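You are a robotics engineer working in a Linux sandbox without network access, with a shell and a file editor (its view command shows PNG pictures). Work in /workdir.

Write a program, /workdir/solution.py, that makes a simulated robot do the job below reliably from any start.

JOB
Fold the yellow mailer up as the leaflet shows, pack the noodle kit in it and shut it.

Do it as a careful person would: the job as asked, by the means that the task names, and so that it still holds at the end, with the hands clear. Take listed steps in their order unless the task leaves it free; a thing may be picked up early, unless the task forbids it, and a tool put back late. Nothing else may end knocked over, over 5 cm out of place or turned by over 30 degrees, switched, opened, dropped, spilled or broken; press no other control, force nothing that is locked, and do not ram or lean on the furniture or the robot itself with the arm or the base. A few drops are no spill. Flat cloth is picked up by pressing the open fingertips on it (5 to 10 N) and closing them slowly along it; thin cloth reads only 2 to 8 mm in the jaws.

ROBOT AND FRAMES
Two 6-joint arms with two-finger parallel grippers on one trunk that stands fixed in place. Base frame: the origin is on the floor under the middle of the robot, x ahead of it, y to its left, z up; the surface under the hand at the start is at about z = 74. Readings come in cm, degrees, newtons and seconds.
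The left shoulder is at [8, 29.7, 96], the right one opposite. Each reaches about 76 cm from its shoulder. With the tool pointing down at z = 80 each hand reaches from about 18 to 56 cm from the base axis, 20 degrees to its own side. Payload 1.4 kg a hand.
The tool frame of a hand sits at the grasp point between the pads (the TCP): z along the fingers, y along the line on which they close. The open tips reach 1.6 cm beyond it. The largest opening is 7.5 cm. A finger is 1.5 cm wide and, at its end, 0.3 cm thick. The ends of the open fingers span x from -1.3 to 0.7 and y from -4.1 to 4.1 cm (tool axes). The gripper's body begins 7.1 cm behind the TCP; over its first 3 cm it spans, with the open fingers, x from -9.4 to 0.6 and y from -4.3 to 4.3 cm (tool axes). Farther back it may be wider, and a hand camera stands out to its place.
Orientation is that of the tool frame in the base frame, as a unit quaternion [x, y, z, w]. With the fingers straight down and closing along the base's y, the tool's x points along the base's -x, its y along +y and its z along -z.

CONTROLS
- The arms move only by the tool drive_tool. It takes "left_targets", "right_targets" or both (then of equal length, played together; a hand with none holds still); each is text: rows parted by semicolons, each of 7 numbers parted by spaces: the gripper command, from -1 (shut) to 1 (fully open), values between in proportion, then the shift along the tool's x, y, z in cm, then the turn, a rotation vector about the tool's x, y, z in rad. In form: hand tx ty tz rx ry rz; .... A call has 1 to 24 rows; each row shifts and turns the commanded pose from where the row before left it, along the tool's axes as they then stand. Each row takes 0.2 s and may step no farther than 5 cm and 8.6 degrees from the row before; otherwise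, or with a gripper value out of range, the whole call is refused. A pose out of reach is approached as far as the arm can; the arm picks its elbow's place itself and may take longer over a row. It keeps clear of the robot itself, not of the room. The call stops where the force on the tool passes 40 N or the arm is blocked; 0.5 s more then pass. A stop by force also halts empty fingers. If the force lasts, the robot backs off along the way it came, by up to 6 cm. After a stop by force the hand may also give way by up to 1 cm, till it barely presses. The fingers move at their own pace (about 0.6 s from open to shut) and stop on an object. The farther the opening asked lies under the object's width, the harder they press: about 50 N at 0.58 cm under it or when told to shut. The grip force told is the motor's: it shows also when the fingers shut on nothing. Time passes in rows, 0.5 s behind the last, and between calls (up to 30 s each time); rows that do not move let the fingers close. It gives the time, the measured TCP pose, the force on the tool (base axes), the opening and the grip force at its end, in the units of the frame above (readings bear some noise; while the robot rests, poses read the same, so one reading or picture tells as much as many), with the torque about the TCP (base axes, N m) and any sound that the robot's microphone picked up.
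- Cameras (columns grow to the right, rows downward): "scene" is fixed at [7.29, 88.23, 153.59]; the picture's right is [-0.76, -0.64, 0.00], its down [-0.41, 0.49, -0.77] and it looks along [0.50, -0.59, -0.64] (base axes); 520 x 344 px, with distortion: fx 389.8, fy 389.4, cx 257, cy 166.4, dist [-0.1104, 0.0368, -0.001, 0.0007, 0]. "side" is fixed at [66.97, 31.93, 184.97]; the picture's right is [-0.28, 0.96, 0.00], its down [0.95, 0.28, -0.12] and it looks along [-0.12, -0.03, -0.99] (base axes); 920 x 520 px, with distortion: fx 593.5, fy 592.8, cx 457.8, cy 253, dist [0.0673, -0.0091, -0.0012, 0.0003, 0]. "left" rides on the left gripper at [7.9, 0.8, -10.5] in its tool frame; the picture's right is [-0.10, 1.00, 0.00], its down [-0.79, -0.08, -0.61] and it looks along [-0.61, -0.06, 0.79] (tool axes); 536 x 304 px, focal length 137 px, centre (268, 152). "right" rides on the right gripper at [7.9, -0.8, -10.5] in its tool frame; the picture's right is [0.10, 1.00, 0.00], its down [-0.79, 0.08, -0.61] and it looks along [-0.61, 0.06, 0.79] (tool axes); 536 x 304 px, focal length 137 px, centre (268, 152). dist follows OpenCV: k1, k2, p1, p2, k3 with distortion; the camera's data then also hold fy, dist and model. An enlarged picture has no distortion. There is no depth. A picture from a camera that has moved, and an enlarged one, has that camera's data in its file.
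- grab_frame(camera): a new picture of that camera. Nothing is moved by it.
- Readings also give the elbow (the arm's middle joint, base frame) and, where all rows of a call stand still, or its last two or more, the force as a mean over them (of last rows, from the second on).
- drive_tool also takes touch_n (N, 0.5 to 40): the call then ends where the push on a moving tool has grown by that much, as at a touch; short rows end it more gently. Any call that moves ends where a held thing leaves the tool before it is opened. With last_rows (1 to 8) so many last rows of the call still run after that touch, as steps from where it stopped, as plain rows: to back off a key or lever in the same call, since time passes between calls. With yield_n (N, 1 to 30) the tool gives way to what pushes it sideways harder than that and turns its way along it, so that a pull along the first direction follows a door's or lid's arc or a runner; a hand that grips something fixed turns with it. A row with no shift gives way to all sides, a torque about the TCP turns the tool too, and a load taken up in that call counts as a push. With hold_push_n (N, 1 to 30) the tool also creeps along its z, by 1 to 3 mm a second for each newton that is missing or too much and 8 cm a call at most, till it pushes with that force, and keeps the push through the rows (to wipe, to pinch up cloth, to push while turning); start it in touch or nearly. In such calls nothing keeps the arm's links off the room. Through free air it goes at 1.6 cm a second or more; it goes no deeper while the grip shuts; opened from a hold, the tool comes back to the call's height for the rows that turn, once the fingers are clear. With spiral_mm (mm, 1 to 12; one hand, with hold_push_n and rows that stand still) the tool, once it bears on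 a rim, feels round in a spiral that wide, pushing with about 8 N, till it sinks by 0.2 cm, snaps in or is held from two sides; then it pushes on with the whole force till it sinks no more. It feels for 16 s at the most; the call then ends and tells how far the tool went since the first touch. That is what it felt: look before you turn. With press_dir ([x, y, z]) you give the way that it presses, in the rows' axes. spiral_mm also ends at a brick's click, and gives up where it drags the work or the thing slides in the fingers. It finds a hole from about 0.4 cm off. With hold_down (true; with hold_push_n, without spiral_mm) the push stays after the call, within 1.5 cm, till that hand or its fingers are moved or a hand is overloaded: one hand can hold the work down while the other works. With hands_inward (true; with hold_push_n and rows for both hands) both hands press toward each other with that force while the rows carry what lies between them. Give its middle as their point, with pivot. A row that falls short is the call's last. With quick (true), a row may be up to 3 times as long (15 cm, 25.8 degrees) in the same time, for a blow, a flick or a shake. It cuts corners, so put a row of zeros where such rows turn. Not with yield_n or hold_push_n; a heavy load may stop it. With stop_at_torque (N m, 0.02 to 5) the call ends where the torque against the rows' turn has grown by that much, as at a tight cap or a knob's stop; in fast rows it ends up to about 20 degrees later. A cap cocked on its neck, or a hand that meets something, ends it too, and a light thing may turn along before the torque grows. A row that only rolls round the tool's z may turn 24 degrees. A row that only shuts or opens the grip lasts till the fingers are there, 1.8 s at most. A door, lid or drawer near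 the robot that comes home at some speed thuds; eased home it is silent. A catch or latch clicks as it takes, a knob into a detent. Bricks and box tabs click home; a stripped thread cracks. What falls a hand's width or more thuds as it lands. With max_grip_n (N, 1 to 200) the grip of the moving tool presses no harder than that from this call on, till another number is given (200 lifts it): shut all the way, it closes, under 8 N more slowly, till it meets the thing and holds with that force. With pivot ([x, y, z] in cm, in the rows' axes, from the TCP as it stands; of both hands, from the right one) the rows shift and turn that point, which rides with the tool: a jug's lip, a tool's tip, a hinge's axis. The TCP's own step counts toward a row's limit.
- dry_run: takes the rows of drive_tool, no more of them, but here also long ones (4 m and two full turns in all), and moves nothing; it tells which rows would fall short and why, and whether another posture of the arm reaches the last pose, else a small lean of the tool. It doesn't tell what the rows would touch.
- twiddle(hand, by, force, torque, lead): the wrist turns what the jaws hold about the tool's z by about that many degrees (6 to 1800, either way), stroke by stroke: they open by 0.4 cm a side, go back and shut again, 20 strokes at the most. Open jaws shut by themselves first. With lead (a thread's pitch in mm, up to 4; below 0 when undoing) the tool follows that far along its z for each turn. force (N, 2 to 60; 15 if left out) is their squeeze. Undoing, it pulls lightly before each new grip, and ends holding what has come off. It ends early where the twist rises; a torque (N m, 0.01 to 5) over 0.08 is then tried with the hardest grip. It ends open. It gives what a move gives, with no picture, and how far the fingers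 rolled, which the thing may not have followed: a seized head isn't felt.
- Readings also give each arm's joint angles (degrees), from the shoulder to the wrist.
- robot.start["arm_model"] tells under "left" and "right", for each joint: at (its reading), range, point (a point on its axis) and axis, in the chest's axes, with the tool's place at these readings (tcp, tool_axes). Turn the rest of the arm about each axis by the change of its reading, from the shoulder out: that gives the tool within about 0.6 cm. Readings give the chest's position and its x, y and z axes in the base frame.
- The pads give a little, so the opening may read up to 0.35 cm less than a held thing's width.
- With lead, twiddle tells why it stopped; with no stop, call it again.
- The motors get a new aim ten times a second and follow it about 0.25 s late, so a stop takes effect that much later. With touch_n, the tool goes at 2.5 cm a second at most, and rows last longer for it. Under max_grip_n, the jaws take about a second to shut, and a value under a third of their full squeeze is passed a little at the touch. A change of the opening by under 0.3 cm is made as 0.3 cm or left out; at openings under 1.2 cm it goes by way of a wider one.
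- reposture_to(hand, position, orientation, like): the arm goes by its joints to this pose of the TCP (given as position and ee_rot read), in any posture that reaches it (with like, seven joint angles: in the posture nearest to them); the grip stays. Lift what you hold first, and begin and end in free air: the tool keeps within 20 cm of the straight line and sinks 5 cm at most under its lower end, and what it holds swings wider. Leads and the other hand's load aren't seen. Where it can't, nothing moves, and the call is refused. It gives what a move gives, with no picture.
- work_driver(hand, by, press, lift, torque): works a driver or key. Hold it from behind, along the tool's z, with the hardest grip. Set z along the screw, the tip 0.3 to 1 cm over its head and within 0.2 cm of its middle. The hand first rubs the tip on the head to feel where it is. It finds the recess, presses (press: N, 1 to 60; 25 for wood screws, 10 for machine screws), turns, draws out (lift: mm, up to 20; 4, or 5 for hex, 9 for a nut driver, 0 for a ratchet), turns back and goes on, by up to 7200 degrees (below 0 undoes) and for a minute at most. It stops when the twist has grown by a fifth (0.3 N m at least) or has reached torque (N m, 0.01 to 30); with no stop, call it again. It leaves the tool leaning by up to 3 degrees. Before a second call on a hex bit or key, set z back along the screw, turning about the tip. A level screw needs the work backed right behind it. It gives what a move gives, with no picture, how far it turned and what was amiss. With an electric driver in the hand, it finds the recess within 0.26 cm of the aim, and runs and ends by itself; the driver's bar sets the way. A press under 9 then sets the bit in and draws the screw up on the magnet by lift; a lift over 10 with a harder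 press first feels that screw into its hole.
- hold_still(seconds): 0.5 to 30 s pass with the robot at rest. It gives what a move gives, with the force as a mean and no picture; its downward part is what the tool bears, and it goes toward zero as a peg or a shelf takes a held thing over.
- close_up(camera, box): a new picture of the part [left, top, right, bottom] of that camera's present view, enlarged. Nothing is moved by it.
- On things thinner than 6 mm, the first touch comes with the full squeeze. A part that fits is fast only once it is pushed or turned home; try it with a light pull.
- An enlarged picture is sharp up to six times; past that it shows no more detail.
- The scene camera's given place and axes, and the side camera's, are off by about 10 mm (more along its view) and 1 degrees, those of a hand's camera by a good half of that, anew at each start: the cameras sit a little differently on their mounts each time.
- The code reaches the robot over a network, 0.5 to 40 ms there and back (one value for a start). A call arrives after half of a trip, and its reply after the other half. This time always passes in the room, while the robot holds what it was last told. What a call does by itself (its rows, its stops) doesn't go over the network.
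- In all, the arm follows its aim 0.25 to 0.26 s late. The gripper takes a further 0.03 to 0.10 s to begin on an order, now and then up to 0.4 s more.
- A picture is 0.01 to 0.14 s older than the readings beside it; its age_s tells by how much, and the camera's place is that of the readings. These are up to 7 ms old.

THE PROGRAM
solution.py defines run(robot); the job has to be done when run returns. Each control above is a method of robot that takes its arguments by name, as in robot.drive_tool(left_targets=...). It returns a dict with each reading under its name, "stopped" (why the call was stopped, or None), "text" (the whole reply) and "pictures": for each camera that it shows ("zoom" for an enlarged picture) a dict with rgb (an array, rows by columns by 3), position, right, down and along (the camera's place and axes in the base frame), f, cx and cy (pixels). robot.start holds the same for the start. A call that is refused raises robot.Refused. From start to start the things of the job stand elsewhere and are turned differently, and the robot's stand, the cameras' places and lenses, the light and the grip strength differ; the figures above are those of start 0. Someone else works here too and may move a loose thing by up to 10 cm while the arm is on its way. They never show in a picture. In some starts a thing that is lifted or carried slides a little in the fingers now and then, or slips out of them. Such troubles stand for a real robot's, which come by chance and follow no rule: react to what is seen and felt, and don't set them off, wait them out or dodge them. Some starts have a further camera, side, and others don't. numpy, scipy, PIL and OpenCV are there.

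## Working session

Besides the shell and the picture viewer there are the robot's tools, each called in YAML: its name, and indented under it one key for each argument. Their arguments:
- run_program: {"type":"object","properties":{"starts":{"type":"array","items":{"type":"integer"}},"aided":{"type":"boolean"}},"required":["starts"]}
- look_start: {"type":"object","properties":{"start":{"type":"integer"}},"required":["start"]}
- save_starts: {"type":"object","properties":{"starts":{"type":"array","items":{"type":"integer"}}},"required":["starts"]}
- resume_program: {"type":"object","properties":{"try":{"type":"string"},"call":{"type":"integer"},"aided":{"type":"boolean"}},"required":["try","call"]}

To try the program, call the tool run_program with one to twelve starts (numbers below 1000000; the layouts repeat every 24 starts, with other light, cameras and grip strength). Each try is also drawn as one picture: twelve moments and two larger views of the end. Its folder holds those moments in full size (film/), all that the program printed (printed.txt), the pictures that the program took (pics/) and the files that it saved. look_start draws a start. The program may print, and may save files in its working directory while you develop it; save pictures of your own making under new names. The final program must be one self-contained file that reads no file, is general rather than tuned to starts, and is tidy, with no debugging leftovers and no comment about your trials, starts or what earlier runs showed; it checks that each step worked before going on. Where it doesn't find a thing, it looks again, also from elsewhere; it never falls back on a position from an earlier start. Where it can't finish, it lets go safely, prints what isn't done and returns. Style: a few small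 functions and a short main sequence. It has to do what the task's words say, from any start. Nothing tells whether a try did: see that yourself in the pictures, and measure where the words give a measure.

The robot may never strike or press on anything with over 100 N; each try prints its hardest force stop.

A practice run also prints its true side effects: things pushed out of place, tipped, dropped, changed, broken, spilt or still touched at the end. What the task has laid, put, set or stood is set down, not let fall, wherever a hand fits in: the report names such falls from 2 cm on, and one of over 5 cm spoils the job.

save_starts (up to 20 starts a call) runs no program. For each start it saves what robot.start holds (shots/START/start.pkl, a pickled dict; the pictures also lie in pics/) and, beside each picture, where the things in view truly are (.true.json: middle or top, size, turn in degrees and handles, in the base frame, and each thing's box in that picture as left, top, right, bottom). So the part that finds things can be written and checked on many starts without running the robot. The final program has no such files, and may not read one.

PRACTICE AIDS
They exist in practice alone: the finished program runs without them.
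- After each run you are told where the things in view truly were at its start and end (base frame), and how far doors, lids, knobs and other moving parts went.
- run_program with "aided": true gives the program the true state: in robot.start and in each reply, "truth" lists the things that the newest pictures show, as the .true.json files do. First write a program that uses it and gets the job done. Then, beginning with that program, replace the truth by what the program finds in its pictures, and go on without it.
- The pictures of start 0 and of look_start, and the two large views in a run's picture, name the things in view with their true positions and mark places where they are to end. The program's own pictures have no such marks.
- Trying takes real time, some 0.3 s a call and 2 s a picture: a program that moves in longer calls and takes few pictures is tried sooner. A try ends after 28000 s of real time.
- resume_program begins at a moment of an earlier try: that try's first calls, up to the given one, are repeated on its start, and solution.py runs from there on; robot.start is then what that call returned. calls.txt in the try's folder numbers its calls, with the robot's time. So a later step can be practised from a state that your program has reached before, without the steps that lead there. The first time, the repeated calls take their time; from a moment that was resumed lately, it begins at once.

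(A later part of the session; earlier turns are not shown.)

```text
truly, parts that move: yellow mailer left inner wall turns from 90 (shut) to 0 (open) degrees: 0 at the start, 0 to 109 on the way, 91.9 at the end; yellow mailer left wall top turns from 90 (shut) to 0 (open) degrees: 0 at the start, 0 to 103.8 on the way, 87.4 at the end; yellow mailer left outer wall turns from 90 (shut) to 0 (open) degrees: 0 at the start, 0 to 90.4 on the way, 89.6 at the end; yellow mailer left back ear turns from 90 (shut) to 0 (open) degrees: 0 at the start, -36.4 to 154.2 on the way, 89.6 at the end; yellow mailer left front ear turns from 90 (shut) to 0 (open) degrees: -0 at the start, -0 to 151.1 on the way, 89.6 at the end; yellow mailer left lid wing turns from 90 (shut) to 0 (open) degrees: 0 at the start, -16.8 to 152.8 on the way, 90.7 at the end; yellow mailer back wall turns from 90 (shut) to 0 (open) degrees: -0 at the start, -0 to 152.1 on the way, 90.4 at the end; yellow mailer front wall turns from 90 (shut) to 0 (open) degrees: 0 at the start, -0.1 to 127.9 on the way, 89.4 at the end
The noodle kit is packed and the mailer is shut.

start 133: the program ran to its end; ended at 1207 s after 617 calls; force stops 0; side effects: none; picture: runs/172_start133/film.png
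truly, at the start (base frame, cm): yellow mailer middle [43.5, 24.5, 74.1], turned 21.0 degrees; noodle kit middle [43.0, -21.6, 75.9], turned -56.0 degrees; yellow mailer inside top [43.4, 24.9, 74.2], turned 21.0 degrees; yellow mailer left outer wall middle [30.7, 19.7, 74.1], turned to -0.0 degrees (shut 90.0, open 0.0); yellow mailer left wall top middle [27.6, 18.5, 74.1], turned to -0.0 degrees (shut 90.0, open 0.0); yellow mailer left back ear middle [27.7, 28.8, 74.1], turned to 0.0 degrees (shut 90.0, open 0.0); yellow mailer left inner wall middle [24.5, 17.4, 74.1], turned to -0.0 degrees (shut 90.0, open 0.0); yellow mailer left front ear middle [34.4, 10.9, 74.1], turned to -0.0 degrees (shut 90.0, open 0.0); yellow mailer back wall middle [40.1, 33.6, 74.1], turned to -0.0 degrees (shut 90.0, open 0.0); yellow mailer front wall middle [46.9, 15.5, 74.1], turned to 0.0 degrees (shut 90.0, open 0.0); yellow mailer left lid wing middle [25.3, 38.5, 74.1], turned to 0.0 degrees (shut 90.0, open 0.0); yellow mailer lid middle [36.7, 42.6, 74.1], turned to 0.0 degrees (shut 90.0, open 0.0); yellow mailer right outer wall middle [56.3, 29.3, 74.1], turned to 0.0 degrees (shut 90.0, open 0.0); yellow mailer right back ear middle [52.6, 38.1, 74.1], turned to 0.0 degrees (shut 90.0, open 0.0); yellow mailer right front ear middle [59.3, 20.3, 74.1], turned to -0.0 degrees (shut 90.0, open 0.0); yellow mailer right wall top middle [59.4, 30.5, 74.1], turned to 0.0 degrees (shut 90.0, open 0.0)
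truly, at the end (base frame, cm): yellow mailer middle [42.7, 0.6, 74.1], turned -89.0 degrees; noodle kit middle [42.0, 0.5, 76.1], turned 93.0 degrees; yellow mailer inside top [43.1, 0.6, 74.2], turned -89.0 degrees; yellow mailer left wall top middle [42.5, 11.0, 80.3], turned to 87.5 degrees (shut 90.0, open 0.0); yellow mailer right wall top middle [42.8, -9.8, 80.3], turned to 87.0 degrees (shut 90.0, open 0.0); yellow mailer left outer wall middle [42.5, 11.2, 77.2], turned to 89.6 degrees (shut 90.0, open 0.0); yellow mailer left lid wing middle [42.4, 10.3, 77.7], turned to 90.0 degrees (shut 90.0, open 0.0); yellow mailer left back ear middle [46.1, 11.0, 77.0], turned to 89.6 degrees (shut 90.0, open 0.0); yellow mailer left inner wall middle [42.5, 10.7, 77.3], turned to 91.9 degrees (shut 90.0, open 0.0); yellow mailer right outer wall middle [42.9, -10.0, 77.2], turned to 89.6 degrees (shut 90.0, open 0.0); yellow mailer right lid wing middle [42.7, -9.1, 77.7], turned to 91.0 degrees (shut 90.0, open 0.0); yellow mailer right inner wall middle [42.8, -9.5, 77.3], turned to 92.3 degrees (shut 90.0, open 0.0); yellow mailer left front ear middle [38.8, 10.9, 77.1], turned to 89.6 degrees (shut 90.0, open 0.0); yellow mailer right front ear middle [39.2, -9.8, 77.1], turned to 89.6 degrees (shut 90.0, open 0.0); yellow mailer lid middle [42.7, 0.6, 80.1], turned to 91.4 degrees (shut 90.0, open 0.0); yellow mailer back wall middle [49.2, 0.7, 77.2], turned to 90.4 degrees (shut 90.0, open 0.0)
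truly, parts that move: yellow mailer left outer wall turns from 90 (shut) to 0 (open) degrees: -0 at the start, -0 to 90.4 on the way, 89.6 at the end; yellow mailer left wall top turns from 90 (shut) to 0 (open) degrees: -0 at the start, -0 to 103.9 on the way, 87.5 at the end; yellow mailer left back ear turns from 90 (shut) to 0 (open) degrees: 0 at the start, -25.3 to 150.5 on the way, 89.6 at the end; yellow mailer left inner wall turns from 90 (shut) to 0 (open) degrees: -0 at the start, -0 to 112.2 on the way, 91.9 at the end; yellow mailer left front ear turns from 90 (shut) to 0 (open) degrees: -0 at the start, -11.8 to 152 on the way, 89.6 at the end; yellow mailer back wall turns from 90 (shut) to 0 (open) degrees: -0 at the start, -0 to 148.3 on the way, 90.4 at the end; yellow mailer front wall turns from 90 (shut) to 0 (open) degrees: 0 at the start, 0 to 143.8 on the way, 89.4 at the end; yellow mailer left lid wing turns from 90 (shut) to 0 (open) degrees: 0 at the start, -17.3 to 151.8 on the way, 90 at the end
The noodle kit is packed and the mailer is shut.

start 134: the program ran to its end; ended at 1286 s after 671 calls; force stops 0; side effects: none; picture: runs/172_start134/film.png
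truly, at the start (base frame, cm): yellow mailer middle [46.1, 30.4, 74.1], turned -142.0 degrees; noodle kit middle [44.3, -13.4, 75.9], turned -52.0 degrees; yellow mailer inside top [46.4, 30.1, 74.2], turned -142.0 degrees; yellow mailer front wall middle [40.2, 38.1, 74.1], turned to 0.0 degrees (shut 90.0, open 0.0); yellow mailer right front ear middle [29.8, 29.8, 74.1], turned to -0.0 degrees (shut 90.0, open 0.0); yellow mailer right outer wall middle [35.3, 22.0, 74.1], turned to 0.0 degrees (shut 90.0, open 0.0); yellow mailer left front ear middle [50.8, 46.1, 74.1], turned to -0.0 degrees (shut 90.0, open 0.0); yellow mailer right wall top middle [32.6, 20.0, 74.1], turned to 0.0 degrees (shut 90.0, open 0.0); yellow mailer right inner wall middle [30.0, 18.0, 74.1], turned to 0.0 degrees (shut 90.0, open 0.0); yellow mailer left outer wall middle [57.0, 38.8, 74.1], turned to 0.0 degrees (shut 90.0, open 0.0); yellow mailer right back ear middle [41.4, 14.7, 74.1], turned to 0.0 degrees (shut 90.0, open 0.0); yellow mailer back wall middle [52.1, 22.7, 74.1], turned to -0.0 degrees (shut 90.0, open 0.0); yellow mailer right lid wing middle [48.5, 7.6, 74.1], turned to 0.0 degrees (shut 90.0, open 0.0); yellow mailer left wall top middle [59.6, 40.8, 74.1], turned to 0.0 degrees (shut 90.0, open 0.0); yellow mailer left inner wall middle [62.2, 42.8, 74.1], turned to 0.0 degrees (shut 90.0, open 0.0); yellow mailer left back ear middle [62.5, 31.0, 74.1], turned to 0.0 degrees (shut 90.0, open 0.0)
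truly, at the end (base frame, cm): yellow mailer middle [42.8, 0.3, 74.1], turned -89.0 degrees; noodle kit middle [42.4, -0.2, 76.1], turned 93.0 degrees; yellow mailer inside top [43.2, 0.3, 74.2], turned -89.0 degrees; yellow mailer left wall top middle [42.6, 10.7, 80.3], turned to 88.2 degrees (shut 90.0, open 0.0); yellow mailer right wall top middle [43.1, -10.0, 80.3], turned to 87.0 degrees (shut 90.0, open 0.0); yellow mailer left outer wall middle [42.5, 10.9, 77.2], turned to 89.6 degrees (shut 90.0, open 0.0); yellow mailer left lid wing middle [42.5, 10.0, 77.7], turned to 90.6 degrees (shut 90.0, open 0.0); yellow mailer left back ear middle [46.2, 10.8, 77.0], turned to 89.6 degrees (shut 90.0, open 0.0); yellow mailer left inner wall middle [42.6, 10.4, 77.3], turned to 91.1 degrees (shut 90.0, open 0.0); yellow mailer right outer wall middle [43.1, -10.3, 77.2], turned to 89.6 degrees (shut 90.0, open 0.0); yellow mailer right lid wing middle [43.0, -9.4, 77.7], turned to 90.9 degrees (shut 90.0, open 0.0); yellow mailer right inner wall middle [43.1, -9.8, 77.3], turned to 92.3 degrees (shut 90.0, open 0.0); yellow mailer right back ear middle [46.7, -9.9, 77.0], turned to 89.6 degrees (shut 90.0, open 0.0); yellow mailer left front ear middle [38.9, 10.6, 77.1], turned to 89.6 degrees (shut 90.0, open 0.0); yellow mailer right front ear middle [39.4, -10.1, 77.1], turned to 89.6 degrees (shut 90.0, open 0.0); yellow mailer lid middle [42.9, 0.3, 80.1], turned to 91.5 degrees (shut 90.0, open 0.0)
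truly, parts that move: yellow mailer front wall turns from 90 (shut) to 0 (open) degrees: 0 at the start, 0 to 142.1 on the way, 89.4 at the end; yellow mailer right front ear turns from 90 (shut) to 0 (open) degrees: -0 at the start, -8.5 to 151.6 on the way, 89.6 at the end; yellow mailer right outer wall turns from 90 (shut) to 0 (open) degrees: 0 at the start, 0 to 90.4 on the way, 89.6 at the end; yellow mailer left front ear turns from 90 (shut) to 0 (open) degrees: -0 at the start, -8.5 to 151.4 on the way, 89.6 at the end; yellow mailer right wall top turns from 90 (shut) to 0 (open) degrees: 0 at the start, -0.1 to 103.4 on the way, 87 at the end; yellow mailer right inner wall turns from 90 (shut) to 0 (open) degrees: 0 at the start, -0.1 to 105.8 on the way, 92.3 at the end; yellow mailer left outer wall turns from 90 (shut) to 0 (open) degrees: 0 at the start, 0 to 90.4 on the way, 89.6 at the end; yellow mailer right back ear turns from 90 (shut) to 0 (open) degrees: 0 at the start, -26.6 to 158.1 on the way, 89.6 at the end
The noodle kit is packed and the mailer is shut.

start 135: the program ran to its end; ended at 1304 s after 671 calls; force stops 0; side effects: none; picture: runs/172_start135/film.png
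truly, at the start (base frame, cm): yellow mailer middle [38.1, 33.1, 74.1], turned -91.0 degrees; noodle kit middle [50.4, 0.4, 75.9], turned 103.0 degrees; yellow mailer inside top [38.5, 33.1, 74.2], turned -91.0 degrees; yellow mailer left front ear middle [28.6, 46.5, 74.1], turned to -0.0 degrees (shut 90.0, open 0.0); yellow mailer front wall middle [28.4, 33.2, 74.1], turned to 0.0 degrees (shut 90.0, open 0.0); yellow mailer left outer wall middle [38.2, 46.8, 74.1], turned to 0.0 degrees (shut 90.0, open 0.0); yellow mailer left wall top middle [38.2, 50.1, 74.1], turned to 0.0 degrees (shut 90.0, open 0.0); yellow mailer left inner wall middle [38.3, 53.4, 74.1], turned to 0.0 degrees (shut 90.0, open 0.0); yellow mailer left back ear middle [47.7, 46.3, 74.1], turned to 0.0 degrees (shut 90.0, open 0.0); yellow mailer back wall middle [47.8, 33.0, 74.1], turned to -0.0 degrees (shut 90.0, open 0.0); yellow mailer right front ear middle [28.4, 19.9, 74.1], turned to -0.0 degrees (shut 90.0, open 0.0); yellow mailer right outer wall middle [37.9, 19.4, 74.1], turned to 0.0 degrees (shut 90.0, open 0.0); yellow mailer right wall top middle [37.9, 16.0, 74.1], turned to 0.0 degrees (shut 90.0, open 0.0); yellow mailer right back ear middle [47.5, 19.7, 74.1], turned to 0.0 degrees (shut 90.0, open 0.0); yellow mailer left lid wing middle [57.7, 45.0, 74.1], turned to 0.0 degrees (shut 90.0, open 0.0); yellow mailer lid middle [57.4, 32.9, 74.1], turned to 0.0 degrees (shut 90.0, open 0.0)
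truly, at the end (base frame, cm): yellow mailer middle [43.5, 0.6, 74.1], turned -90.0 degrees; noodle kit middle [42.9, 0.3, 76.1], turned 90.0 degrees; yellow mailer inside top [43.9, 0.6, 74.2], turned -90.0 degrees; yellow mailer left wall top middle [43.5, 10.9, 80.3], turned to 87.4 degrees (shut 90.0, open 0.0); yellow mailer right wall top middle [43.4, -9.8, 80.3], turned to 87.8 degrees (shut 90.0, open 0.0); yellow mailer left outer wall middle [43.5, 11.2, 77.2], turned to 89.6 degrees (shut 90.0, open 0.0); yellow mailer left lid wing middle [43.4, 10.3, 77.7], turned to 89.7 degrees (shut 90.0, open 0.0); yellow mailer left inner wall middle [43.5, 10.7, 77.3], turned to 91.9 degrees (shut 90.0, open 0.0); yellow mailer left back ear middle [47.1, 10.9, 77.0], turned to 89.6 degrees (shut 90.0, open 0.0); yellow mailer left front ear middle [39.8, 10.9, 77.1], turned to 89.6 degrees (shut 90.0, open 0.0); yellow mailer right outer wall middle [43.4, -10.0, 77.2], turned to 89.6 degrees (shut 90.0, open 0.0); yellow mailer right lid wing middle [43.3, -9.2, 77.7], turned to 90.2 degrees (shut 90.0, open 0.0); yellow mailer right inner wall middle [43.4, -9.5, 77.3], turned to 91.6 degrees (shut 90.0, open 0.0); yellow mailer right back ear middle [47.0, -9.8, 77.0], turned to 89.6 degrees (shut 90.0, open 0.0); yellow mailer right front ear middle [39.8, -9.8, 77.1], turned to 89.6 degrees (shut 90.0, open 0.0); yellow mailer lid middle [43.5, 0.6, 80.1], turned to 91.3 degrees (shut 90.0, open 0.0)
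truly, parts that move: yellow mailer left front ear turns from 90 (shut) to 0 (open) degrees: -0 at the start, -11.4 to 151.4 on the way, 89.6 at the end; yellow mailer front wall turns from 90 (shut) to 0 (open) degrees: 0 at the start, 0 to 143.6 on the way, 89.4 at the end; yellow mailer left outer wall turns from 90 (shut) to 0 (open) degrees: 0 at the start, 0 to 90.4 on the way, 89.6 at the end; yellow mailer left wall top turns from 90 (shut) to 0 (open) degrees: 0 at the start, 0 to 103.5 on the way, 87.4 at the end; yellow mailer left inner wall turns from 90 (shut) to 0 (open) degrees: 0 at the start, 0 to 114.8 on the way, 91.9 at the end; yellow mailer left back ear turns from 90 (shut) to 0 (open) degrees: 0 at the start, -22.9 to 148.3 on the way, 89.6 at the end; yellow mailer back wall turns from 90 (shut) to 0 (open) degrees: -0 at the start, -0 to 147.5 on the way, 90.6 at the end; yellow mailer right front ear turns from 90 (shut) to 0 (open) degrees: -0 at the start, -11.4 to 158.2 on the way, 89.6 at the end
The noodle kit is packed and the mailer is shut.

start 144: the program ran to its end; ended at 1294 s after 674 calls; force stops 0; side effects: none; picture: runs/172_start144/film.png
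truly, at the start (base frame, cm): yellow mailer middle [39.9, 20.8, 74.1], turned -85.0 degrees; noodle kit middle [71.5, -6.4, 75.9], turned 150.0 degrees; yellow mailer inside top [40.2, 20.8, 74.2], turned -85.0 degrees; yellow mailer front wall middle [30.2, 20.0, 74.1], turned to 0.0 degrees (shut 90.0, open 0.0); yellow mailer left outer wall middle [38.7, 34.4, 74.1], turned to 0.0 degrees (shut 90.0, open 0.0); yellow mailer left front ear middle [29.2, 33.3, 74.1], turned to -0.0 degrees (shut 90.0, open 0.0); yellow mailer back wall middle [49.5, 21.6, 74.1], turned to -0.0 degrees (shut 90.0, open 0.0); yellow mailer left wall top middle [38.5, 37.7, 74.1], turned to 0.0 degrees (shut 90.0, open 0.0); yellow mailer left back ear middle [48.3, 34.8, 74.1], turned to 0.0 degrees (shut 90.0, open 0.0); yellow mailer left inner wall middle [38.2, 41.0, 74.1], turned to 0.0 degrees (shut 90.0, open 0.0); yellow mailer right outer wall middle [41.0, 7.1, 74.1], turned to 0.0 degrees (shut 90.0, open 0.0); yellow mailer right front ear middle [31.4, 6.7, 74.1], turned to -0.0 degrees (shut 90.0, open 0.0); yellow mailer right wall top middle [41.2, 3.8, 74.1], turned to 0.0 degrees (shut 90.0, open 0.0); yellow mailer right back ear middle [50.5, 8.3, 74.1], turned to 0.0 degrees (shut 90.0, open 0.0); yellow mailer lid middle [59.1, 22.4, 74.1], turned to 0.0 degrees (shut 90.0, open 0.0); yellow mailer right inner wall middle [41.5, 0.5, 74.1], turned to 0.0 degrees (shut 90.0, open 0.0)
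truly, at the end (base frame, cm): yellow mailer middle [43.8, -0.2, 74.1], turned -91.0 degrees; noodle kit middle [43.3, -0.7, 76.1], turned -91.0 degrees; yellow mailer inside top [44.2, -0.2, 74.2], turned -91.0 degrees; yellow mailer right wall top middle [43.5, -10.6, 80.3], turned to 87.3 degrees (shut 90.0, open 0.0); yellow mailer left wall top middle [44.0, 10.1, 80.3], turned to 87.1 degrees (shut 90.0, open 0.0); yellow mailer right outer wall middle [43.5, -10.8, 77.2], turned to 89.6 degrees (shut 90.0, open 0.0); yellow mailer right lid wing middle [43.4, -10.0, 77.7], turned to 90.6 degrees (shut 90.0, open 0.0); yellow mailer left outer wall middle [44.0, 10.4, 77.2], turned to 89.6 degrees (shut 90.0, open 0.0); yellow mailer right inner wall middle [43.5, -10.3, 77.3], turned to 92.0 degrees (shut 90.0, open 0.0); yellow mailer right back ear middle [47.1, -10.7, 77.0], turned to 89.6 degrees (shut 90.0, open 0.0); yellow mailer left lid wing middle [43.9, 9.5, 77.7], turned to 91.1 degrees (shut 90.0, open 0.0); yellow mailer left inner wall middle [44.0, 9.8, 77.3], turned to 92.2 degrees (shut 90.0, open 0.0); yellow mailer left back ear middle [47.6, 10.0, 77.0], turned to 89.6 degrees (shut 90.0, open 0.0); yellow mailer right front ear middle [39.9, -10.5, 77.1], turned to 89.6 degrees (shut 90.0, open 0.0); yellow mailer left front ear middle [40.3, 10.2, 77.1], turned to 89.6 degrees (shut 90.0, open 0.0); yellow mailer lid middle [43.8, -0.2, 80.1], turned to 91.4 degrees (shut 90.0, open 0.0)
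truly, parts that move: yellow mailer front wall turns from 90 (shut) to 0 (open) degrees: 0 at the start, 0 to 140.5 on the way, 89.4 at the end; yellow mailer left outer wall turns from 90 (shut) to 0 (open) degrees: 0 at the start, 0 to 90.4 on the way, 89.6 at the end; yellow mailer left front ear turns from 90 (shut) to 0 (open) degrees: -0 at the start, -5.5 to 152.4 on the way, 89.6 at the end; yellow mailer back wall turns from 90 (shut) to 0 (open) degrees: -0 at the start, -0 to 147.2 on the way, 90.4 at the end; yellow mailer left wall top turns from 90 (shut) to 0 (open) degrees: 0 at the start, 0 to 103.3 on the way, 87.1 at the end; yellow mailer left back ear turns from 90 (shut) to 0 (open) degrees: 0 at the start, -22.3 to 157.8 on the way, 89.6 at the end; yellow mailer left inner wall turns from 90 (shut) to 0 (open) degrees: 0 at the start, 0 to 116.1 on the way, 92.2 at the end; yellow mailer right outer wall turns from 90 (shut) to 0 (open) degrees: 0 at the start, 0 to 90.4 on the way, 89.6 at the end
The noodle kit is packed and the mailer is shut.
```

```bash
cd /workdir && cp solution.py solution_172_validated.py && rm -rf src_172 && cp -r src src_172 && cat tools/seq.py && python3 tools/seq.py $(cd runs; ls -d 172_*) | cut -c1-1200
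```

```text
import os,re,sys
for run in sys.argv[1:]:
    d='/workdir/runs/'+run
    calls=[l.split() for l in open(d+'/calls.txt') if l[0].isdigit()]
    pics=sorted([p for p in os.listdir(d+'/pics') if p.endswith('.png') and not p.startswith('000')],key=lambda p:int(p.split('_')[0]))
    it=iter(pics); out=''
    for c in calls:
        if 'grab_frame' in c: out+=next(it).split('_')[1][0]
        else: out+={'drive_tool':'D','hold_still':'H','reposture_to':'P'}.get(c[3],'?')
    out=out.replace('slr','.').replace('sl','(').replace('sr',')')
    out=re.sub(r'D{2,}',lambda m:'D%d'%len(m[0]),out)
    print(run,re.sub(r'^D\.(D\d?l)+(D\d?r){12}','CAL ',out))
172_start125 DsHlHrD3HlDHlDHlDHlDHlDHlDHlDHlDHlDHlDHlDHlD4HrDHrDHrDHrDHrDHrDHrDHrD2HrDHrDHrDHrD2HrDHrDHrDHrD7HrDHrD2sHlHrD13sHlHrD13sHlHrD12sHlHrD13sHlHrD17HD17sHlHrD25HD3sHlHrD17HD4sHlHrD4sHrD12HD13HD4sHlHrD4sHlD12HD13HD4sHlHrD4sHlD13sHlHrD4sHrD13sHlHrD4sHlD28sHlHrD4sHrD30sHlHrDHrDHrD4sHlDHrsHlDHrsHlDHrDHrD3sHlHrDHrDsHlHrDHrD4HD2sHlHrD4sHrD2HD3sHlHrD4sHlD2HD3sHlHrD4HD2sHlHrD20HD2sHlHr
172_start126 DsHlHrD3HlDHlDHlDHlDHlDHlDHlDHlDHlDHlDHlDHlD4HrDHrDHrDHrDHrDHrDHrDHrDHrDHrDHrDHrD2HrDHrDHrDHrD8HrDHrD2sHlHrD13sHlHrD12sHlHrD12sHlHrD13sHlHrD16HD17sHlHrD25HD3sHlHrD18HD4PsHlHrD6sHrD12HD13HD4sHlHrD4sHlD12HD13HD4sHlHrD4sHlD13sHlHrD4sHrD13sHlHrD4sHlD28sHlHrD4sHrD29sHlHrDHrDHrD4sHlDHrsHlDHrsHlDHrDHrD3sHlHrDHrDsHlHrDHrD4HD2sHlHrD4sHrD2HD3sHlHrD4sHlD2HD3sHlHrD4HD2sHlHrD20HD2sHlHr
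172_start127 DsHlHrD3HlDHlDHlDHlDHlD2HlDHlDHlDHlDHlDHlDHlD4HrDHrDHrDHrDHrDHrDHrDHrD2HrDHrDHrDHrD2HrDHrD7HrDHrD2sHlHrD11sHlHrD12sHlHrD12sHlHrD12sHlHrD12sHlHrD12sHlHrD17HD16sHlHrD26HD3sHlHrD17HD4sHlHrD5sHrD12HD13HD4sHlHrD4sHlD12HD13HD4sHlHrD4sHlD13sHlHrD4sHrD13sHlHrD4sHlD29sHlHrD4sHrD29sHlHrDHrDHrD4sHlDHrsHlDHrsHlDHrDHrD3sHlHrDHrDsHlHrDHrD4HD2sHlHrD4sHrD2HD3sHlHrD4sHlD2HD3sHlHrD4HD2sHlHrD20HD2sHlHr
172_start128 DsHlHrD3HlDHlDHlDHlDHlDHlDHlDHlDHlDHlDHlDHlD4HrDHrDHrDHrDHrDHrDHrDHrDHrDHrDHrDHrD2HrDHrD7HrDHrD2sHlHrD13sHlHrD12sHlHrD12sHlHrD12sHlHrD12sHlHrD17HD17sHlHrD25HD3sHlHrD17HD4sHlHrD5sHrD12HD13HD4sHlHrD4sHlD12HD13HD4sHlHrD4sHlD13sHlHrD4sHrD13sHlHrD4sHlD28sHlHrD4sHrD28sHlHrDHrDHrD4sHlDHrsHlDHrsHlDHrDHrD3sHlHrDHrD7sHlHrDHrD4HD2sHlHrD4sHrD2HD3sHlHrD4sHlD2HD3sHlHrD4HD2sHlHrD20HD2sHlHr
172_start129 DsHlHrD3HlDHlDHlDHlDHlDHlDHlDHlDHlDHlDHlDHlD4HrDHrDHrDHrDHrDHrDHrDHrD2HrDHrDHrDHrD2HrDHrDHrDHrD8HrDHrD2sHlHrD12sHlHrD12sHlHrD12sHlHrD12sHlHrD17HD16sHlHrD25HD3sHlHrD16HD4sHlHrD5sHrD12HD13HD4sHlHrD4sHlD12HD13HD4sHlHrD4sHlD13sHlHrD4sHrD13sHlHrD4sHlD28sHlHrD4sHrD29sHlHrDHrDHrD4sHlDHrsHlDHrsHlDHrDHrD3sHlHrDHrDsHlHrDHrD4HD2sHlHrD4sHrD2HD3PsHlHrD5sHlD2HD3sHlHrD4HD2sHlHrD20HD2sHlHr
172_start130 DsHlHrD3HlDHlDHlDHlDHlDHlDHlDHlDHlDHlDHlDHlD4HrDHrDHrDHrDHrDHrDHrDHrDHrDHrDHrDHrD2HrDHrDHrDHrD11HrDHrD7HrDHrD2sHlHrD12sHlHrD12sHlHrD12sHlHrD12sHlHrD17HD17sHlHrD25HD3sHlHrD19HD4sHlHrD5sHrD12HD13HD4sHlHrD4sHlD12HD13HD4sHlHrD4sHlD13sHlHrD4sHrD13sHlHrD4sHlD28sHlHrD4sHrD29sHlHrDHrDHrD4sHlDHrsHlDHrsHlDHrDHrD3sHlHrDHrDsHlHrDHrD4HD2sHlHrD4sHrD2HD3sHlHrD4sHlD2HD3sHlHrD4HD2sHlHrD20HD2sHlHr
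172_start131 DsHlHrD3HlDHlDHlDHlDHlDHlDHlDHlDHlDHlDHlDHlD4HrDHrDHrDHrDHrDHrDHrDHrD2HrDHrDHrDHrD2HrDHrDHrDHrD7HrDHrD2sHlHrD13sHlHrD14sHlHrD13sHlHrD13sHlHrD13sHlHrD13sHlHrD27HD14sHlHrD26HD3sHlHrD17HD4sHlHrD5sHrD12HD13HD4sHlHrD4sHlD12HD13HD4sHlHrD4sHlD13sHlHrD4sHrD13sHlHrD4sHlD28sHlHrD4sHrD30sHlHrDHrDHrD4sHlDHrsHlDHrsHlDHrDHrD3sHlHrDHrDsHlHrDHrD4HD2sHlHrD4sHrD2HD3sHlHrD4sHlD2HD3sHlHrD4HD2sHlHrD21HD2sHlHr
172_start132 DsHlHrD3HlDHlDHlDHlDHlDHlDHlDHlDHlDHlDHlDHlD4HrDHrDHrDHrDHrDHrD2HrDHrDHrDHrDHrDHrD2HrDHrD8HrDHrD2sHlHrD13sHlHrD13sHlHrD13sHlHrD16HD16sHlHrD27HD4sHlHrD19HD4sHlHrD5sHrD12HD13HD4sHlHrD4sHlD12HD13HD4sHlHrD4sHlD13sHlHrD4sHrD13sHlHrD4sHlD29sHlHrD4sHrD30sHlHrDHrDHrD4sHlDHrsHlDHrsHlDHrDHrD3sHlHrDHrD7sHlHrDHrD4HD2sHlHrD4sHrD2HD3sHlHrD4sHlD2HD3sHlHrD4HD2sHlHrD21HD2sHlHr
172_start133 DsHlHrD3HlDHlDHlDHlDHlDHlDHlDHlDHlDHlDHlDHlD4HrDHrDHrDHrDHrDHrDHrDHrD2HrDHrDHrDHrD2HrDHrDHrDHrD7HrDHrD2sHlHrD12sHlHrD12sHlHrD17HD15sHlHrD27HD3sHlHrD17HD4sHlHrD5sHrD12HD13HD4sHlHrD4sHlD12HD13HD4sHlHrD4sHlD13sHlHrD4sHrD13sHlHrD4sHlD30sHlHrD4sHrD29sHlHrDHrDHrD4sHlDHrsHlDHrsHlDHrDHrD3sHlHrDHrD7sHlHrDHrD4HD2sHlHrD4sHrD2HD3PsHlHrD4sHlD2HD3sHlHrD4HD2sHlHrD20HD2sHlHr
172_start134 DsHlHrD3HlDHlDHlDHlDHlDHlDHlDHlDHlDHlDHlDHlD4HrDHrDHrDHrDHrDHrDHrDHrD2HrDHrDHrDHrD2HrDHrD7HrDHrD2sHlHrD13sHlHrD13sHlHrD12sHlHrD12sHlHrD12sHlHrD11sHlHrD15HD16sHlHrD27HD3sHlHrD17HD4PsHlHrD6sHrD12HD13HD4sHlHrD4sHlD12HD13HD4sHlHrD4sHlD13sHlHrD4sHrD13sHlHrD4sHlD28sHlHrD4sHrD28sHlHrDHrDHrD4sHlDHrsHlDHrsHlDHrDHrD3sHlHrDHrDsHlHrDHrD4HD2sHlHrD4sHrD2HD3sHlHrD4sHlD2HD3sHlHrD4HD2sHlHrD20HD2sHlHr
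172_start135 DsHlHrD3HlDHlDHlDHlDHlDHlDHlDHlDHlDHlDHlDHlD4HrDHrDHrDHrDHrDHrDHrDHrD2HrDHrDHrDHrD2HrDHrDHrDHrD8HrDHrD2sHlHrD13sHlHrD13sHlHrD13sHlHrD13sHlHrD13sHlHrD17HD17sHlHrD26HD3sHlHrD18HD4sHlHrD5sHrD12HD13HD4sHlHrD4sHlD12HD13HD4sHlHrD4sHlD13sHlHrD4sHrD13sHlHrD4sHlD30sHlHrD4sHrD30sHlHrDHrDHrD4sHlDHrsHlDHrsHlDHrDHrD3sHlHrDHrDsHlHrDHrD4HD2sHlHrD4sHrD2HD3sHlHrD4sHlD2HD3sHlHrD4HD2sHlHrD21HD2sHlHr
172_start144 DsHlHrD3HlDHlDHlDHlDHlDHlDHlDHlDHlDHlDHlDHlD4HrDHrDHrDHrDHrDHrDHrDHrD2HrDHrDHrDHrD2HrDHrDHrDHrD12HrDHrD12HrDHrD7HrDHrDsHlHrD12sHlHrD12sHlHrD12sHlHrD12sHlHrD17HD17sHlHrD24HD3sHlHrD16HD4sHlHrD5sHrD12HD13HD4sHlHrD4sHlD12HD13HD4sHlHrD4sHlD13sHlHrD4sHrD13sHlHrD4sHlD28sHlHrD4sHrD29sHlHrDHrDHrD4sHlDHrsHlDHrsHlDHrDHrD3sHlHrDHrDsHlHrDHrD4HD2sHlHrD4sHrD2HD3sHlHrD4sHlD2HD3sHlHrD4HD2sHlHrD21HD2sHlHr
```

View /workdir/runs/172_start144/film.png

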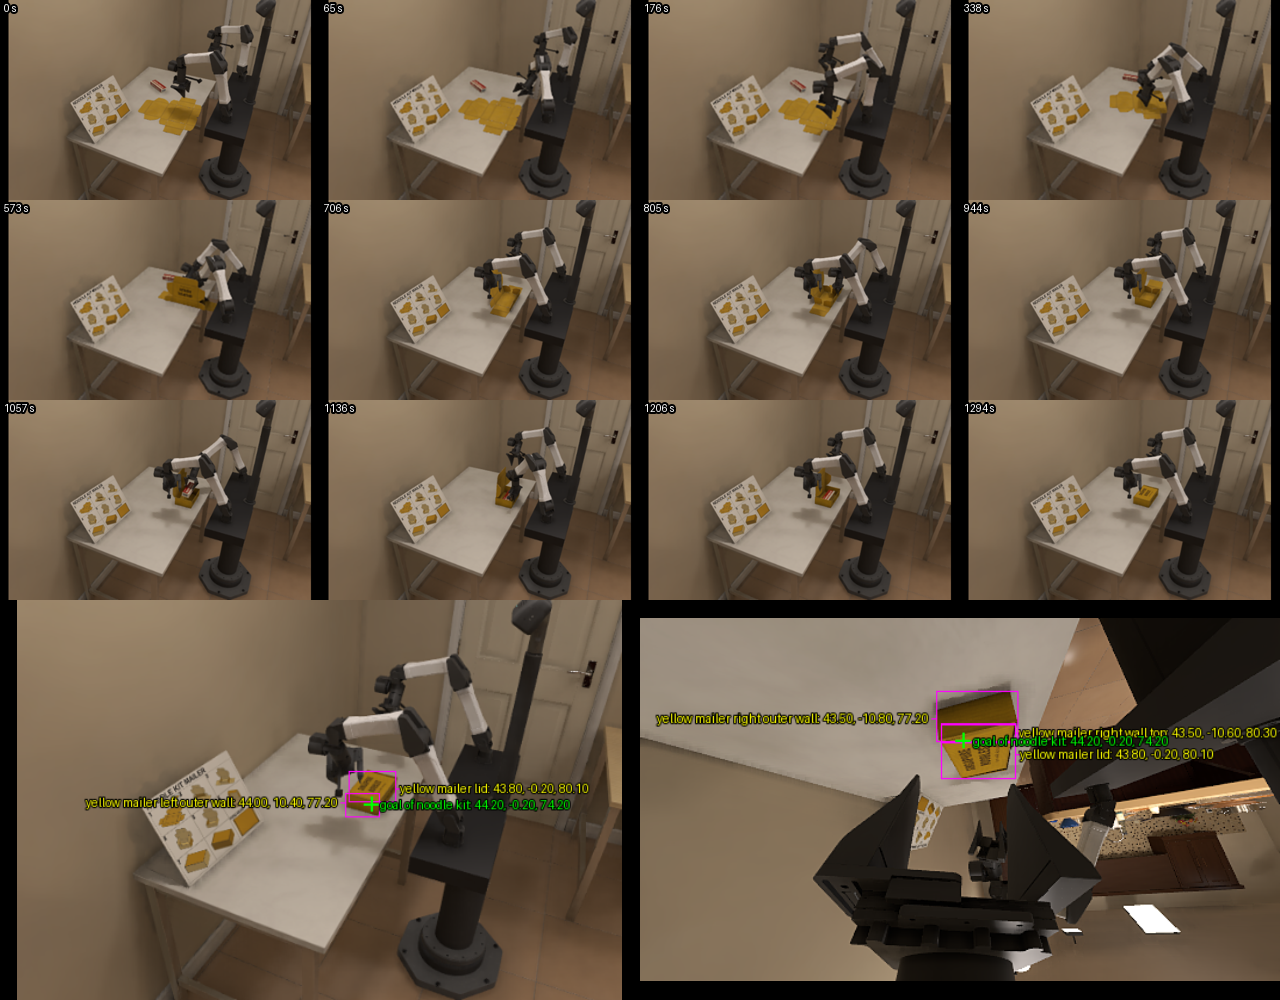

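run_program:
  starts: [136,137,138,139,140,141,142,143,145,146,147,148]

```text
start 136: the program ran to its end; ended at 1228 s after 644 calls; force stops 0; side effects: none; picture: runs/173_start136/film.png
truly, at the start (base frame, cm): yellow mailer middle [40.9, 16.6, 74.1], turned -71.0 degrees; noodle kit middle [43.7, -33.7, 75.9], turned 136.0 degrees; yellow mailer inside top [41.3, 16.8, 74.2], turned -71.0 degrees; yellow mailer left front ear middle [27.5, 26.0, 74.1], turned to -0.0 degrees (shut 90.0, open 0.0); yellow mailer front wall middle [31.8, 13.4, 74.1], turned to 0.0 degrees (shut 90.0, open 0.0); yellow mailer left outer wall middle [36.4, 29.5, 74.1], turned to 0.0 degrees (shut 90.0, open 0.0); yellow mailer left wall top middle [35.3, 32.7, 74.1], turned to 0.0 degrees (shut 90.0, open 0.0); yellow mailer left inner wall middle [34.2, 35.8, 74.1], turned to 0.0 degrees (shut 90.0, open 0.0); yellow mailer left back ear middle [45.5, 32.3, 74.1], turned to 0.0 degrees (shut 90.0, open 0.0); yellow mailer back wall middle [50.1, 19.8, 74.1], turned to -0.0 degrees (shut 90.0, open 0.0); yellow mailer right front ear middle [36.4, 0.9, 74.1], turned to -0.0 degrees (shut 90.0, open 0.0); yellow mailer right outer wall middle [45.5, 3.7, 74.1], turned to 0.0 degrees (shut 90.0, open 0.0); yellow mailer right wall top middle [46.6, 0.6, 74.1], turned to 0.0 degrees (shut 90.0, open 0.0); yellow mailer right back ear middle [54.4, 7.2, 74.1], turned to 0.0 degrees (shut 90.0, open 0.0); yellow mailer left lid wing middle [55.3, 34.5, 74.1], turned to 0.0 degrees (shut 90.0, open 0.0); yellow mailer lid middle [59.1, 23.0, 74.1], turned to 0.0 degrees (shut 90.0, open 0.0)
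truly, at the end (base frame, cm): yellow mailer middle [43.5, 0.4, 74.1], turned -91.0 degrees; noodle kit middle [43.1, 0.7, 76.1], turned -90.0 degrees; yellow mailer inside top [43.9, 0.4, 74.2], turned -91.0 degrees; yellow mailer left wall top middle [43.7, 10.8, 80.3], turned to 87.3 degrees (shut 90.0, open 0.0); yellow mailer right wall top middle [43.4, -9.9, 80.3], turned to 87.4 degrees (shut 90.0, open 0.0); yellow mailer left outer wall middle [43.7, 11.0, 77.2], turned to 89.6 degrees (shut 90.0, open 0.0); yellow mailer left lid wing middle [43.6, 10.2, 77.7], turned to 90.1 degrees (shut 90.0, open 0.0); yellow mailer left inner wall middle [43.6, 10.5, 77.3], turned to 92.0 degrees (shut 90.0, open 0.0); yellow mailer left back ear middle [47.3, 10.8, 77.0], turned to 89.6 degrees (shut 90.0, open 0.0); yellow mailer left front ear middle [40.0, 10.8, 77.1], turned to 89.6 degrees (shut 90.0, open 0.0); yellow mailer right outer wall middle [43.4, -10.2, 77.2], turned to 89.6 degrees (shut 90.0, open 0.0); yellow mailer right lid wing middle [43.3, -9.3, 77.7], turned to 90.0 degrees (shut 90.0, open 0.0); yellow mailer right inner wall middle [43.4, -9.7, 77.3], turned to 91.9 degrees (shut 90.0, open 0.0); yellow mailer right back ear middle [47.0, -10.0, 77.0], turned to 89.6 degrees (shut 90.0, open 0.0); yellow mailer right front ear middle [39.8, -9.9, 77.1], turned to 89.6 degrees (shut 90.0, open 0.0); yellow mailer lid middle [43.6, 0.4, 80.1], turned to 91.5 degrees (shut 90.0, open 0.0)
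truly, parts that move: yellow mailer left front ear turns from 90 (shut) to 0 (open) degrees: -0 at the start, -11 to 152.1 on the way, 89.6 at the end; yellow mailer front wall turns from 90 (shut) to 0 (open) degrees: 0 at the start, 0 to 143.4 on the way, 89.4 at the end; yellow mailer left outer wall turns from 90 (shut) to 0 (open) degrees: 0 at the start, 0 to 90.4 on the way, 89.6 at the end; yellow mailer left wall top turns from 90 (shut) to 0 (open) degrees: 0 at the start, -0.1 to 104.1 on the way, 87.3 at the end; yellow mailer left inner wall turns from 90 (shut) to 0 (open) degrees: 0 at the start, 0 to 108.8 on the way, 92 at the end; yellow mailer left back ear turns from 90 (shut) to 0 (open) degrees: 0 at the start, -27.7 to 150 on the way, 89.6 at the end; yellow mailer back wall turns from 90 (shut) to 0 (open) degrees: -0 at the start, -0 to 149.4 on the way, 90.3 at the end; yellow mailer right front ear turns from 90 (shut) to 0 (open) degrees: -0 at the start, -11 to 151.5 on the way, 89.6 at the end
The noodle kit is packed and the mailer is shut.

start 137: the program ran to its end; ended at 1224 s after 624 calls; force stops 0; side effects: none; picture: runs/173_start137/film.png
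truly, at the start (base frame, cm): yellow mailer middle [37.7, 4.2, 74.1], turned -75.0 degrees; noodle kit middle [39.2, -22.9, 76.0], turned 86.0 degrees; yellow mailer inside top [38.1, 4.3, 74.2], turned -75.0 degrees; yellow mailer left outer wall middle [34.1, 17.4, 74.1], turned to 0.0 degrees (shut 90.0, open 0.0); yellow mailer left front ear middle [25.0, 14.5, 74.1], turned to 0.0 degrees (shut 90.0, open 0.0); yellow mailer front wall middle [28.4, 1.6, 74.1], turned to 0.0 degrees (shut 90.0, open 0.0); yellow mailer left wall top middle [33.2, 20.6, 74.1], turned to -0.0 degrees (shut 90.0, open 0.0); yellow mailer left inner wall middle [32.4, 23.8, 74.1], turned to -0.0 degrees (shut 90.0, open 0.0); yellow mailer left back ear middle [43.4, 19.5, 74.1], turned to 0.0 degrees (shut 90.0, open 0.0); yellow mailer back wall middle [47.1, 6.7, 74.1], turned to -0.0 degrees (shut 90.0, open 0.0); yellow mailer right front ear middle [32.0, -11.2, 74.1], turned to 0.0 degrees (shut 90.0, open 0.0); yellow mailer right wall top middle [42.2, -12.2, 74.1], turned to -0.0 degrees (shut 90.0, open 0.0); yellow mailer right outer wall middle [41.3, -9.0, 74.1], turned to 0.0 degrees (shut 90.0, open 0.0); yellow mailer right inner wall middle [43.1, -15.4, 74.1], turned to -0.0 degrees (shut 90.0, open 0.0); yellow mailer left lid wing middle [53.4, 21.0, 74.1], turned to 0.0 degrees (shut 90.0, open 0.0); yellow mailer lid middle [56.3, 9.3, 74.1], turned to 0.0 degrees (shut 90.0, open 0.0)
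truly, at the end (base frame, cm): yellow mailer middle [42.6, 0.1, 74.1], turned -90.0 degrees; noodle kit middle [42.1, -0.1, 76.1], turned 93.0 degrees; yellow mailer inside top [43.0, 0.1, 74.2], turned -90.0 degrees; yellow mailer left wall top middle [42.6, 10.5, 80.3], turned to 88.1 degrees (shut 90.0, open 0.0); yellow mailer right wall top middle [42.5, -10.2, 80.3], turned to 87.0 degrees (shut 90.0, open 0.0); yellow mailer left outer wall middle [42.6, 10.7, 77.2], turned to 89.6 degrees (shut 90.0, open 0.0); yellow mailer left lid wing middle [42.5, 9.9, 77.7], turned to 90.4 degrees (shut 90.0, open 0.0); yellow mailer left back ear middle [46.2, 10.5, 77.0], turned to 89.6 degrees (shut 90.0, open 0.0); yellow mailer left inner wall middle [42.6, 10.2, 77.3], turned to 91.2 degrees (shut 90.0, open 0.0); yellow mailer right outer wall middle [42.5, -10.5, 77.2], turned to 89.6 degrees (shut 90.0, open 0.0); yellow mailer left front ear middle [38.9, 10.5, 77.1], turned to 89.6 degrees (shut 90.0, open 0.0); yellow mailer right lid wing middle [42.4, -9.6, 77.7], turned to 91.4 degrees (shut 90.0, open 0.0); yellow mailer right back ear middle [46.1, -10.2, 77.0], turned to 89.6 degrees (shut 90.0, open 0.0); yellow mailer right inner wall middle [42.5, -10.0, 77.3], turned to 92.3 degrees (shut 90.0, open 0.0); yellow mailer lid middle [42.6, 0.1, 80.1], turned to 91.4 degrees (shut 90.0, open 0.0); yellow mailer back wall middle [49.1, 0.1, 77.2], turned to 90.4 degrees (shut 90.0, open 0.0)
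truly, parts that move: yellow mailer left outer wall turns from 90 (shut) to 0 (open) degrees: 0 at the start, 0 to 90.4 on the way, 89.6 at the end; yellow mailer left front ear turns from 90 (shut) to 0 (open) degrees: 0 at the start, -9.7 to 152.4 on the way, 89.6 at the end; yellow mailer front wall turns from 90 (shut) to 0 (open) degrees: 0 at the start, 0 to 142.7 on the way, 89.4 at the end; yellow mailer left wall top turns from 90 (shut) to 0 (open) degrees: -0 at the start, -0 to 103.6 on the way, 88.1 at the end; yellow mailer left inner wall turns from 90 (shut) to 0 (open) degrees: -0 at the start, -0 to 104.9 on the way, 91.2 at the end; yellow mailer left back ear turns from 90 (shut) to 0 (open) degrees: 0 at the start, -26.6 to 155.7 on the way, 89.6 at the end; yellow mailer back wall turns from 90 (shut) to 0 (open) degrees: -0 at the start, -0 to 148.7 on the way, 90.4 at the end; yellow mailer right front ear turns from 90 (shut) to 0 (open) degrees: 0 at the start, -9.7 to 152.5 on the way, 89.6 at the end
The noodle kit is packed and the mailer is shut.

start 138: the program ran to its end; ended at 1384 s after 748 calls; force stops 0; side effects: none; picture: runs/173_start138/film.png
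truly, at the start (base frame, cm): yellow mailer middle [41.1, 21.1, 74.1], turned -108.0 degrees; noodle kit middle [53.3, -15.8, 75.9], turned -18.0 degrees; yellow mailer inside top [41.5, 21.0, 74.2], turned -108.0 degrees; yellow mailer front wall middle [31.9, 24.0, 74.1], turned to 0.0 degrees (shut 90.0, open 0.0); yellow mailer left front ear middle [36.0, 36.7, 74.1], turned to -0.0 degrees (shut 90.0, open 0.0); yellow mailer right front ear middle [28.0, 11.3, 74.1], turned to -0.0 degrees (shut 90.0, open 0.0); yellow mailer left outer wall middle [45.2, 34.1, 74.1], turned to 0.0 degrees (shut 90.0, open 0.0); yellow mailer left wall top middle [46.2, 37.3, 74.1], turned to 0.0 degrees (shut 90.0, open 0.0); yellow mailer right outer wall middle [37.0, 8.0, 74.1], turned to 0.0 degrees (shut 90.0, open 0.0); yellow mailer left inner wall middle [47.2, 40.5, 74.1], turned to 0.0 degrees (shut 90.0, open 0.0); yellow mailer back wall middle [50.3, 18.2, 74.1], turned to -0.0 degrees (shut 90.0, open 0.0); yellow mailer right wall top middle [35.9, 4.9, 74.1], turned to 0.0 degrees (shut 90.0, open 0.0); yellow mailer left back ear middle [54.2, 30.9, 74.1], turned to 0.0 degrees (shut 90.0, open 0.0); yellow mailer right inner wall middle [35.0, 1.7, 74.1], turned to 0.0 degrees (shut 90.0, open 0.0); yellow mailer right back ear middle [46.2, 5.5, 74.1], turned to 0.0 degrees (shut 90.0, open 0.0); yellow mailer lid middle [59.5, 15.3, 74.1], turned to 0.0 degrees (shut 90.0, open 0.0)
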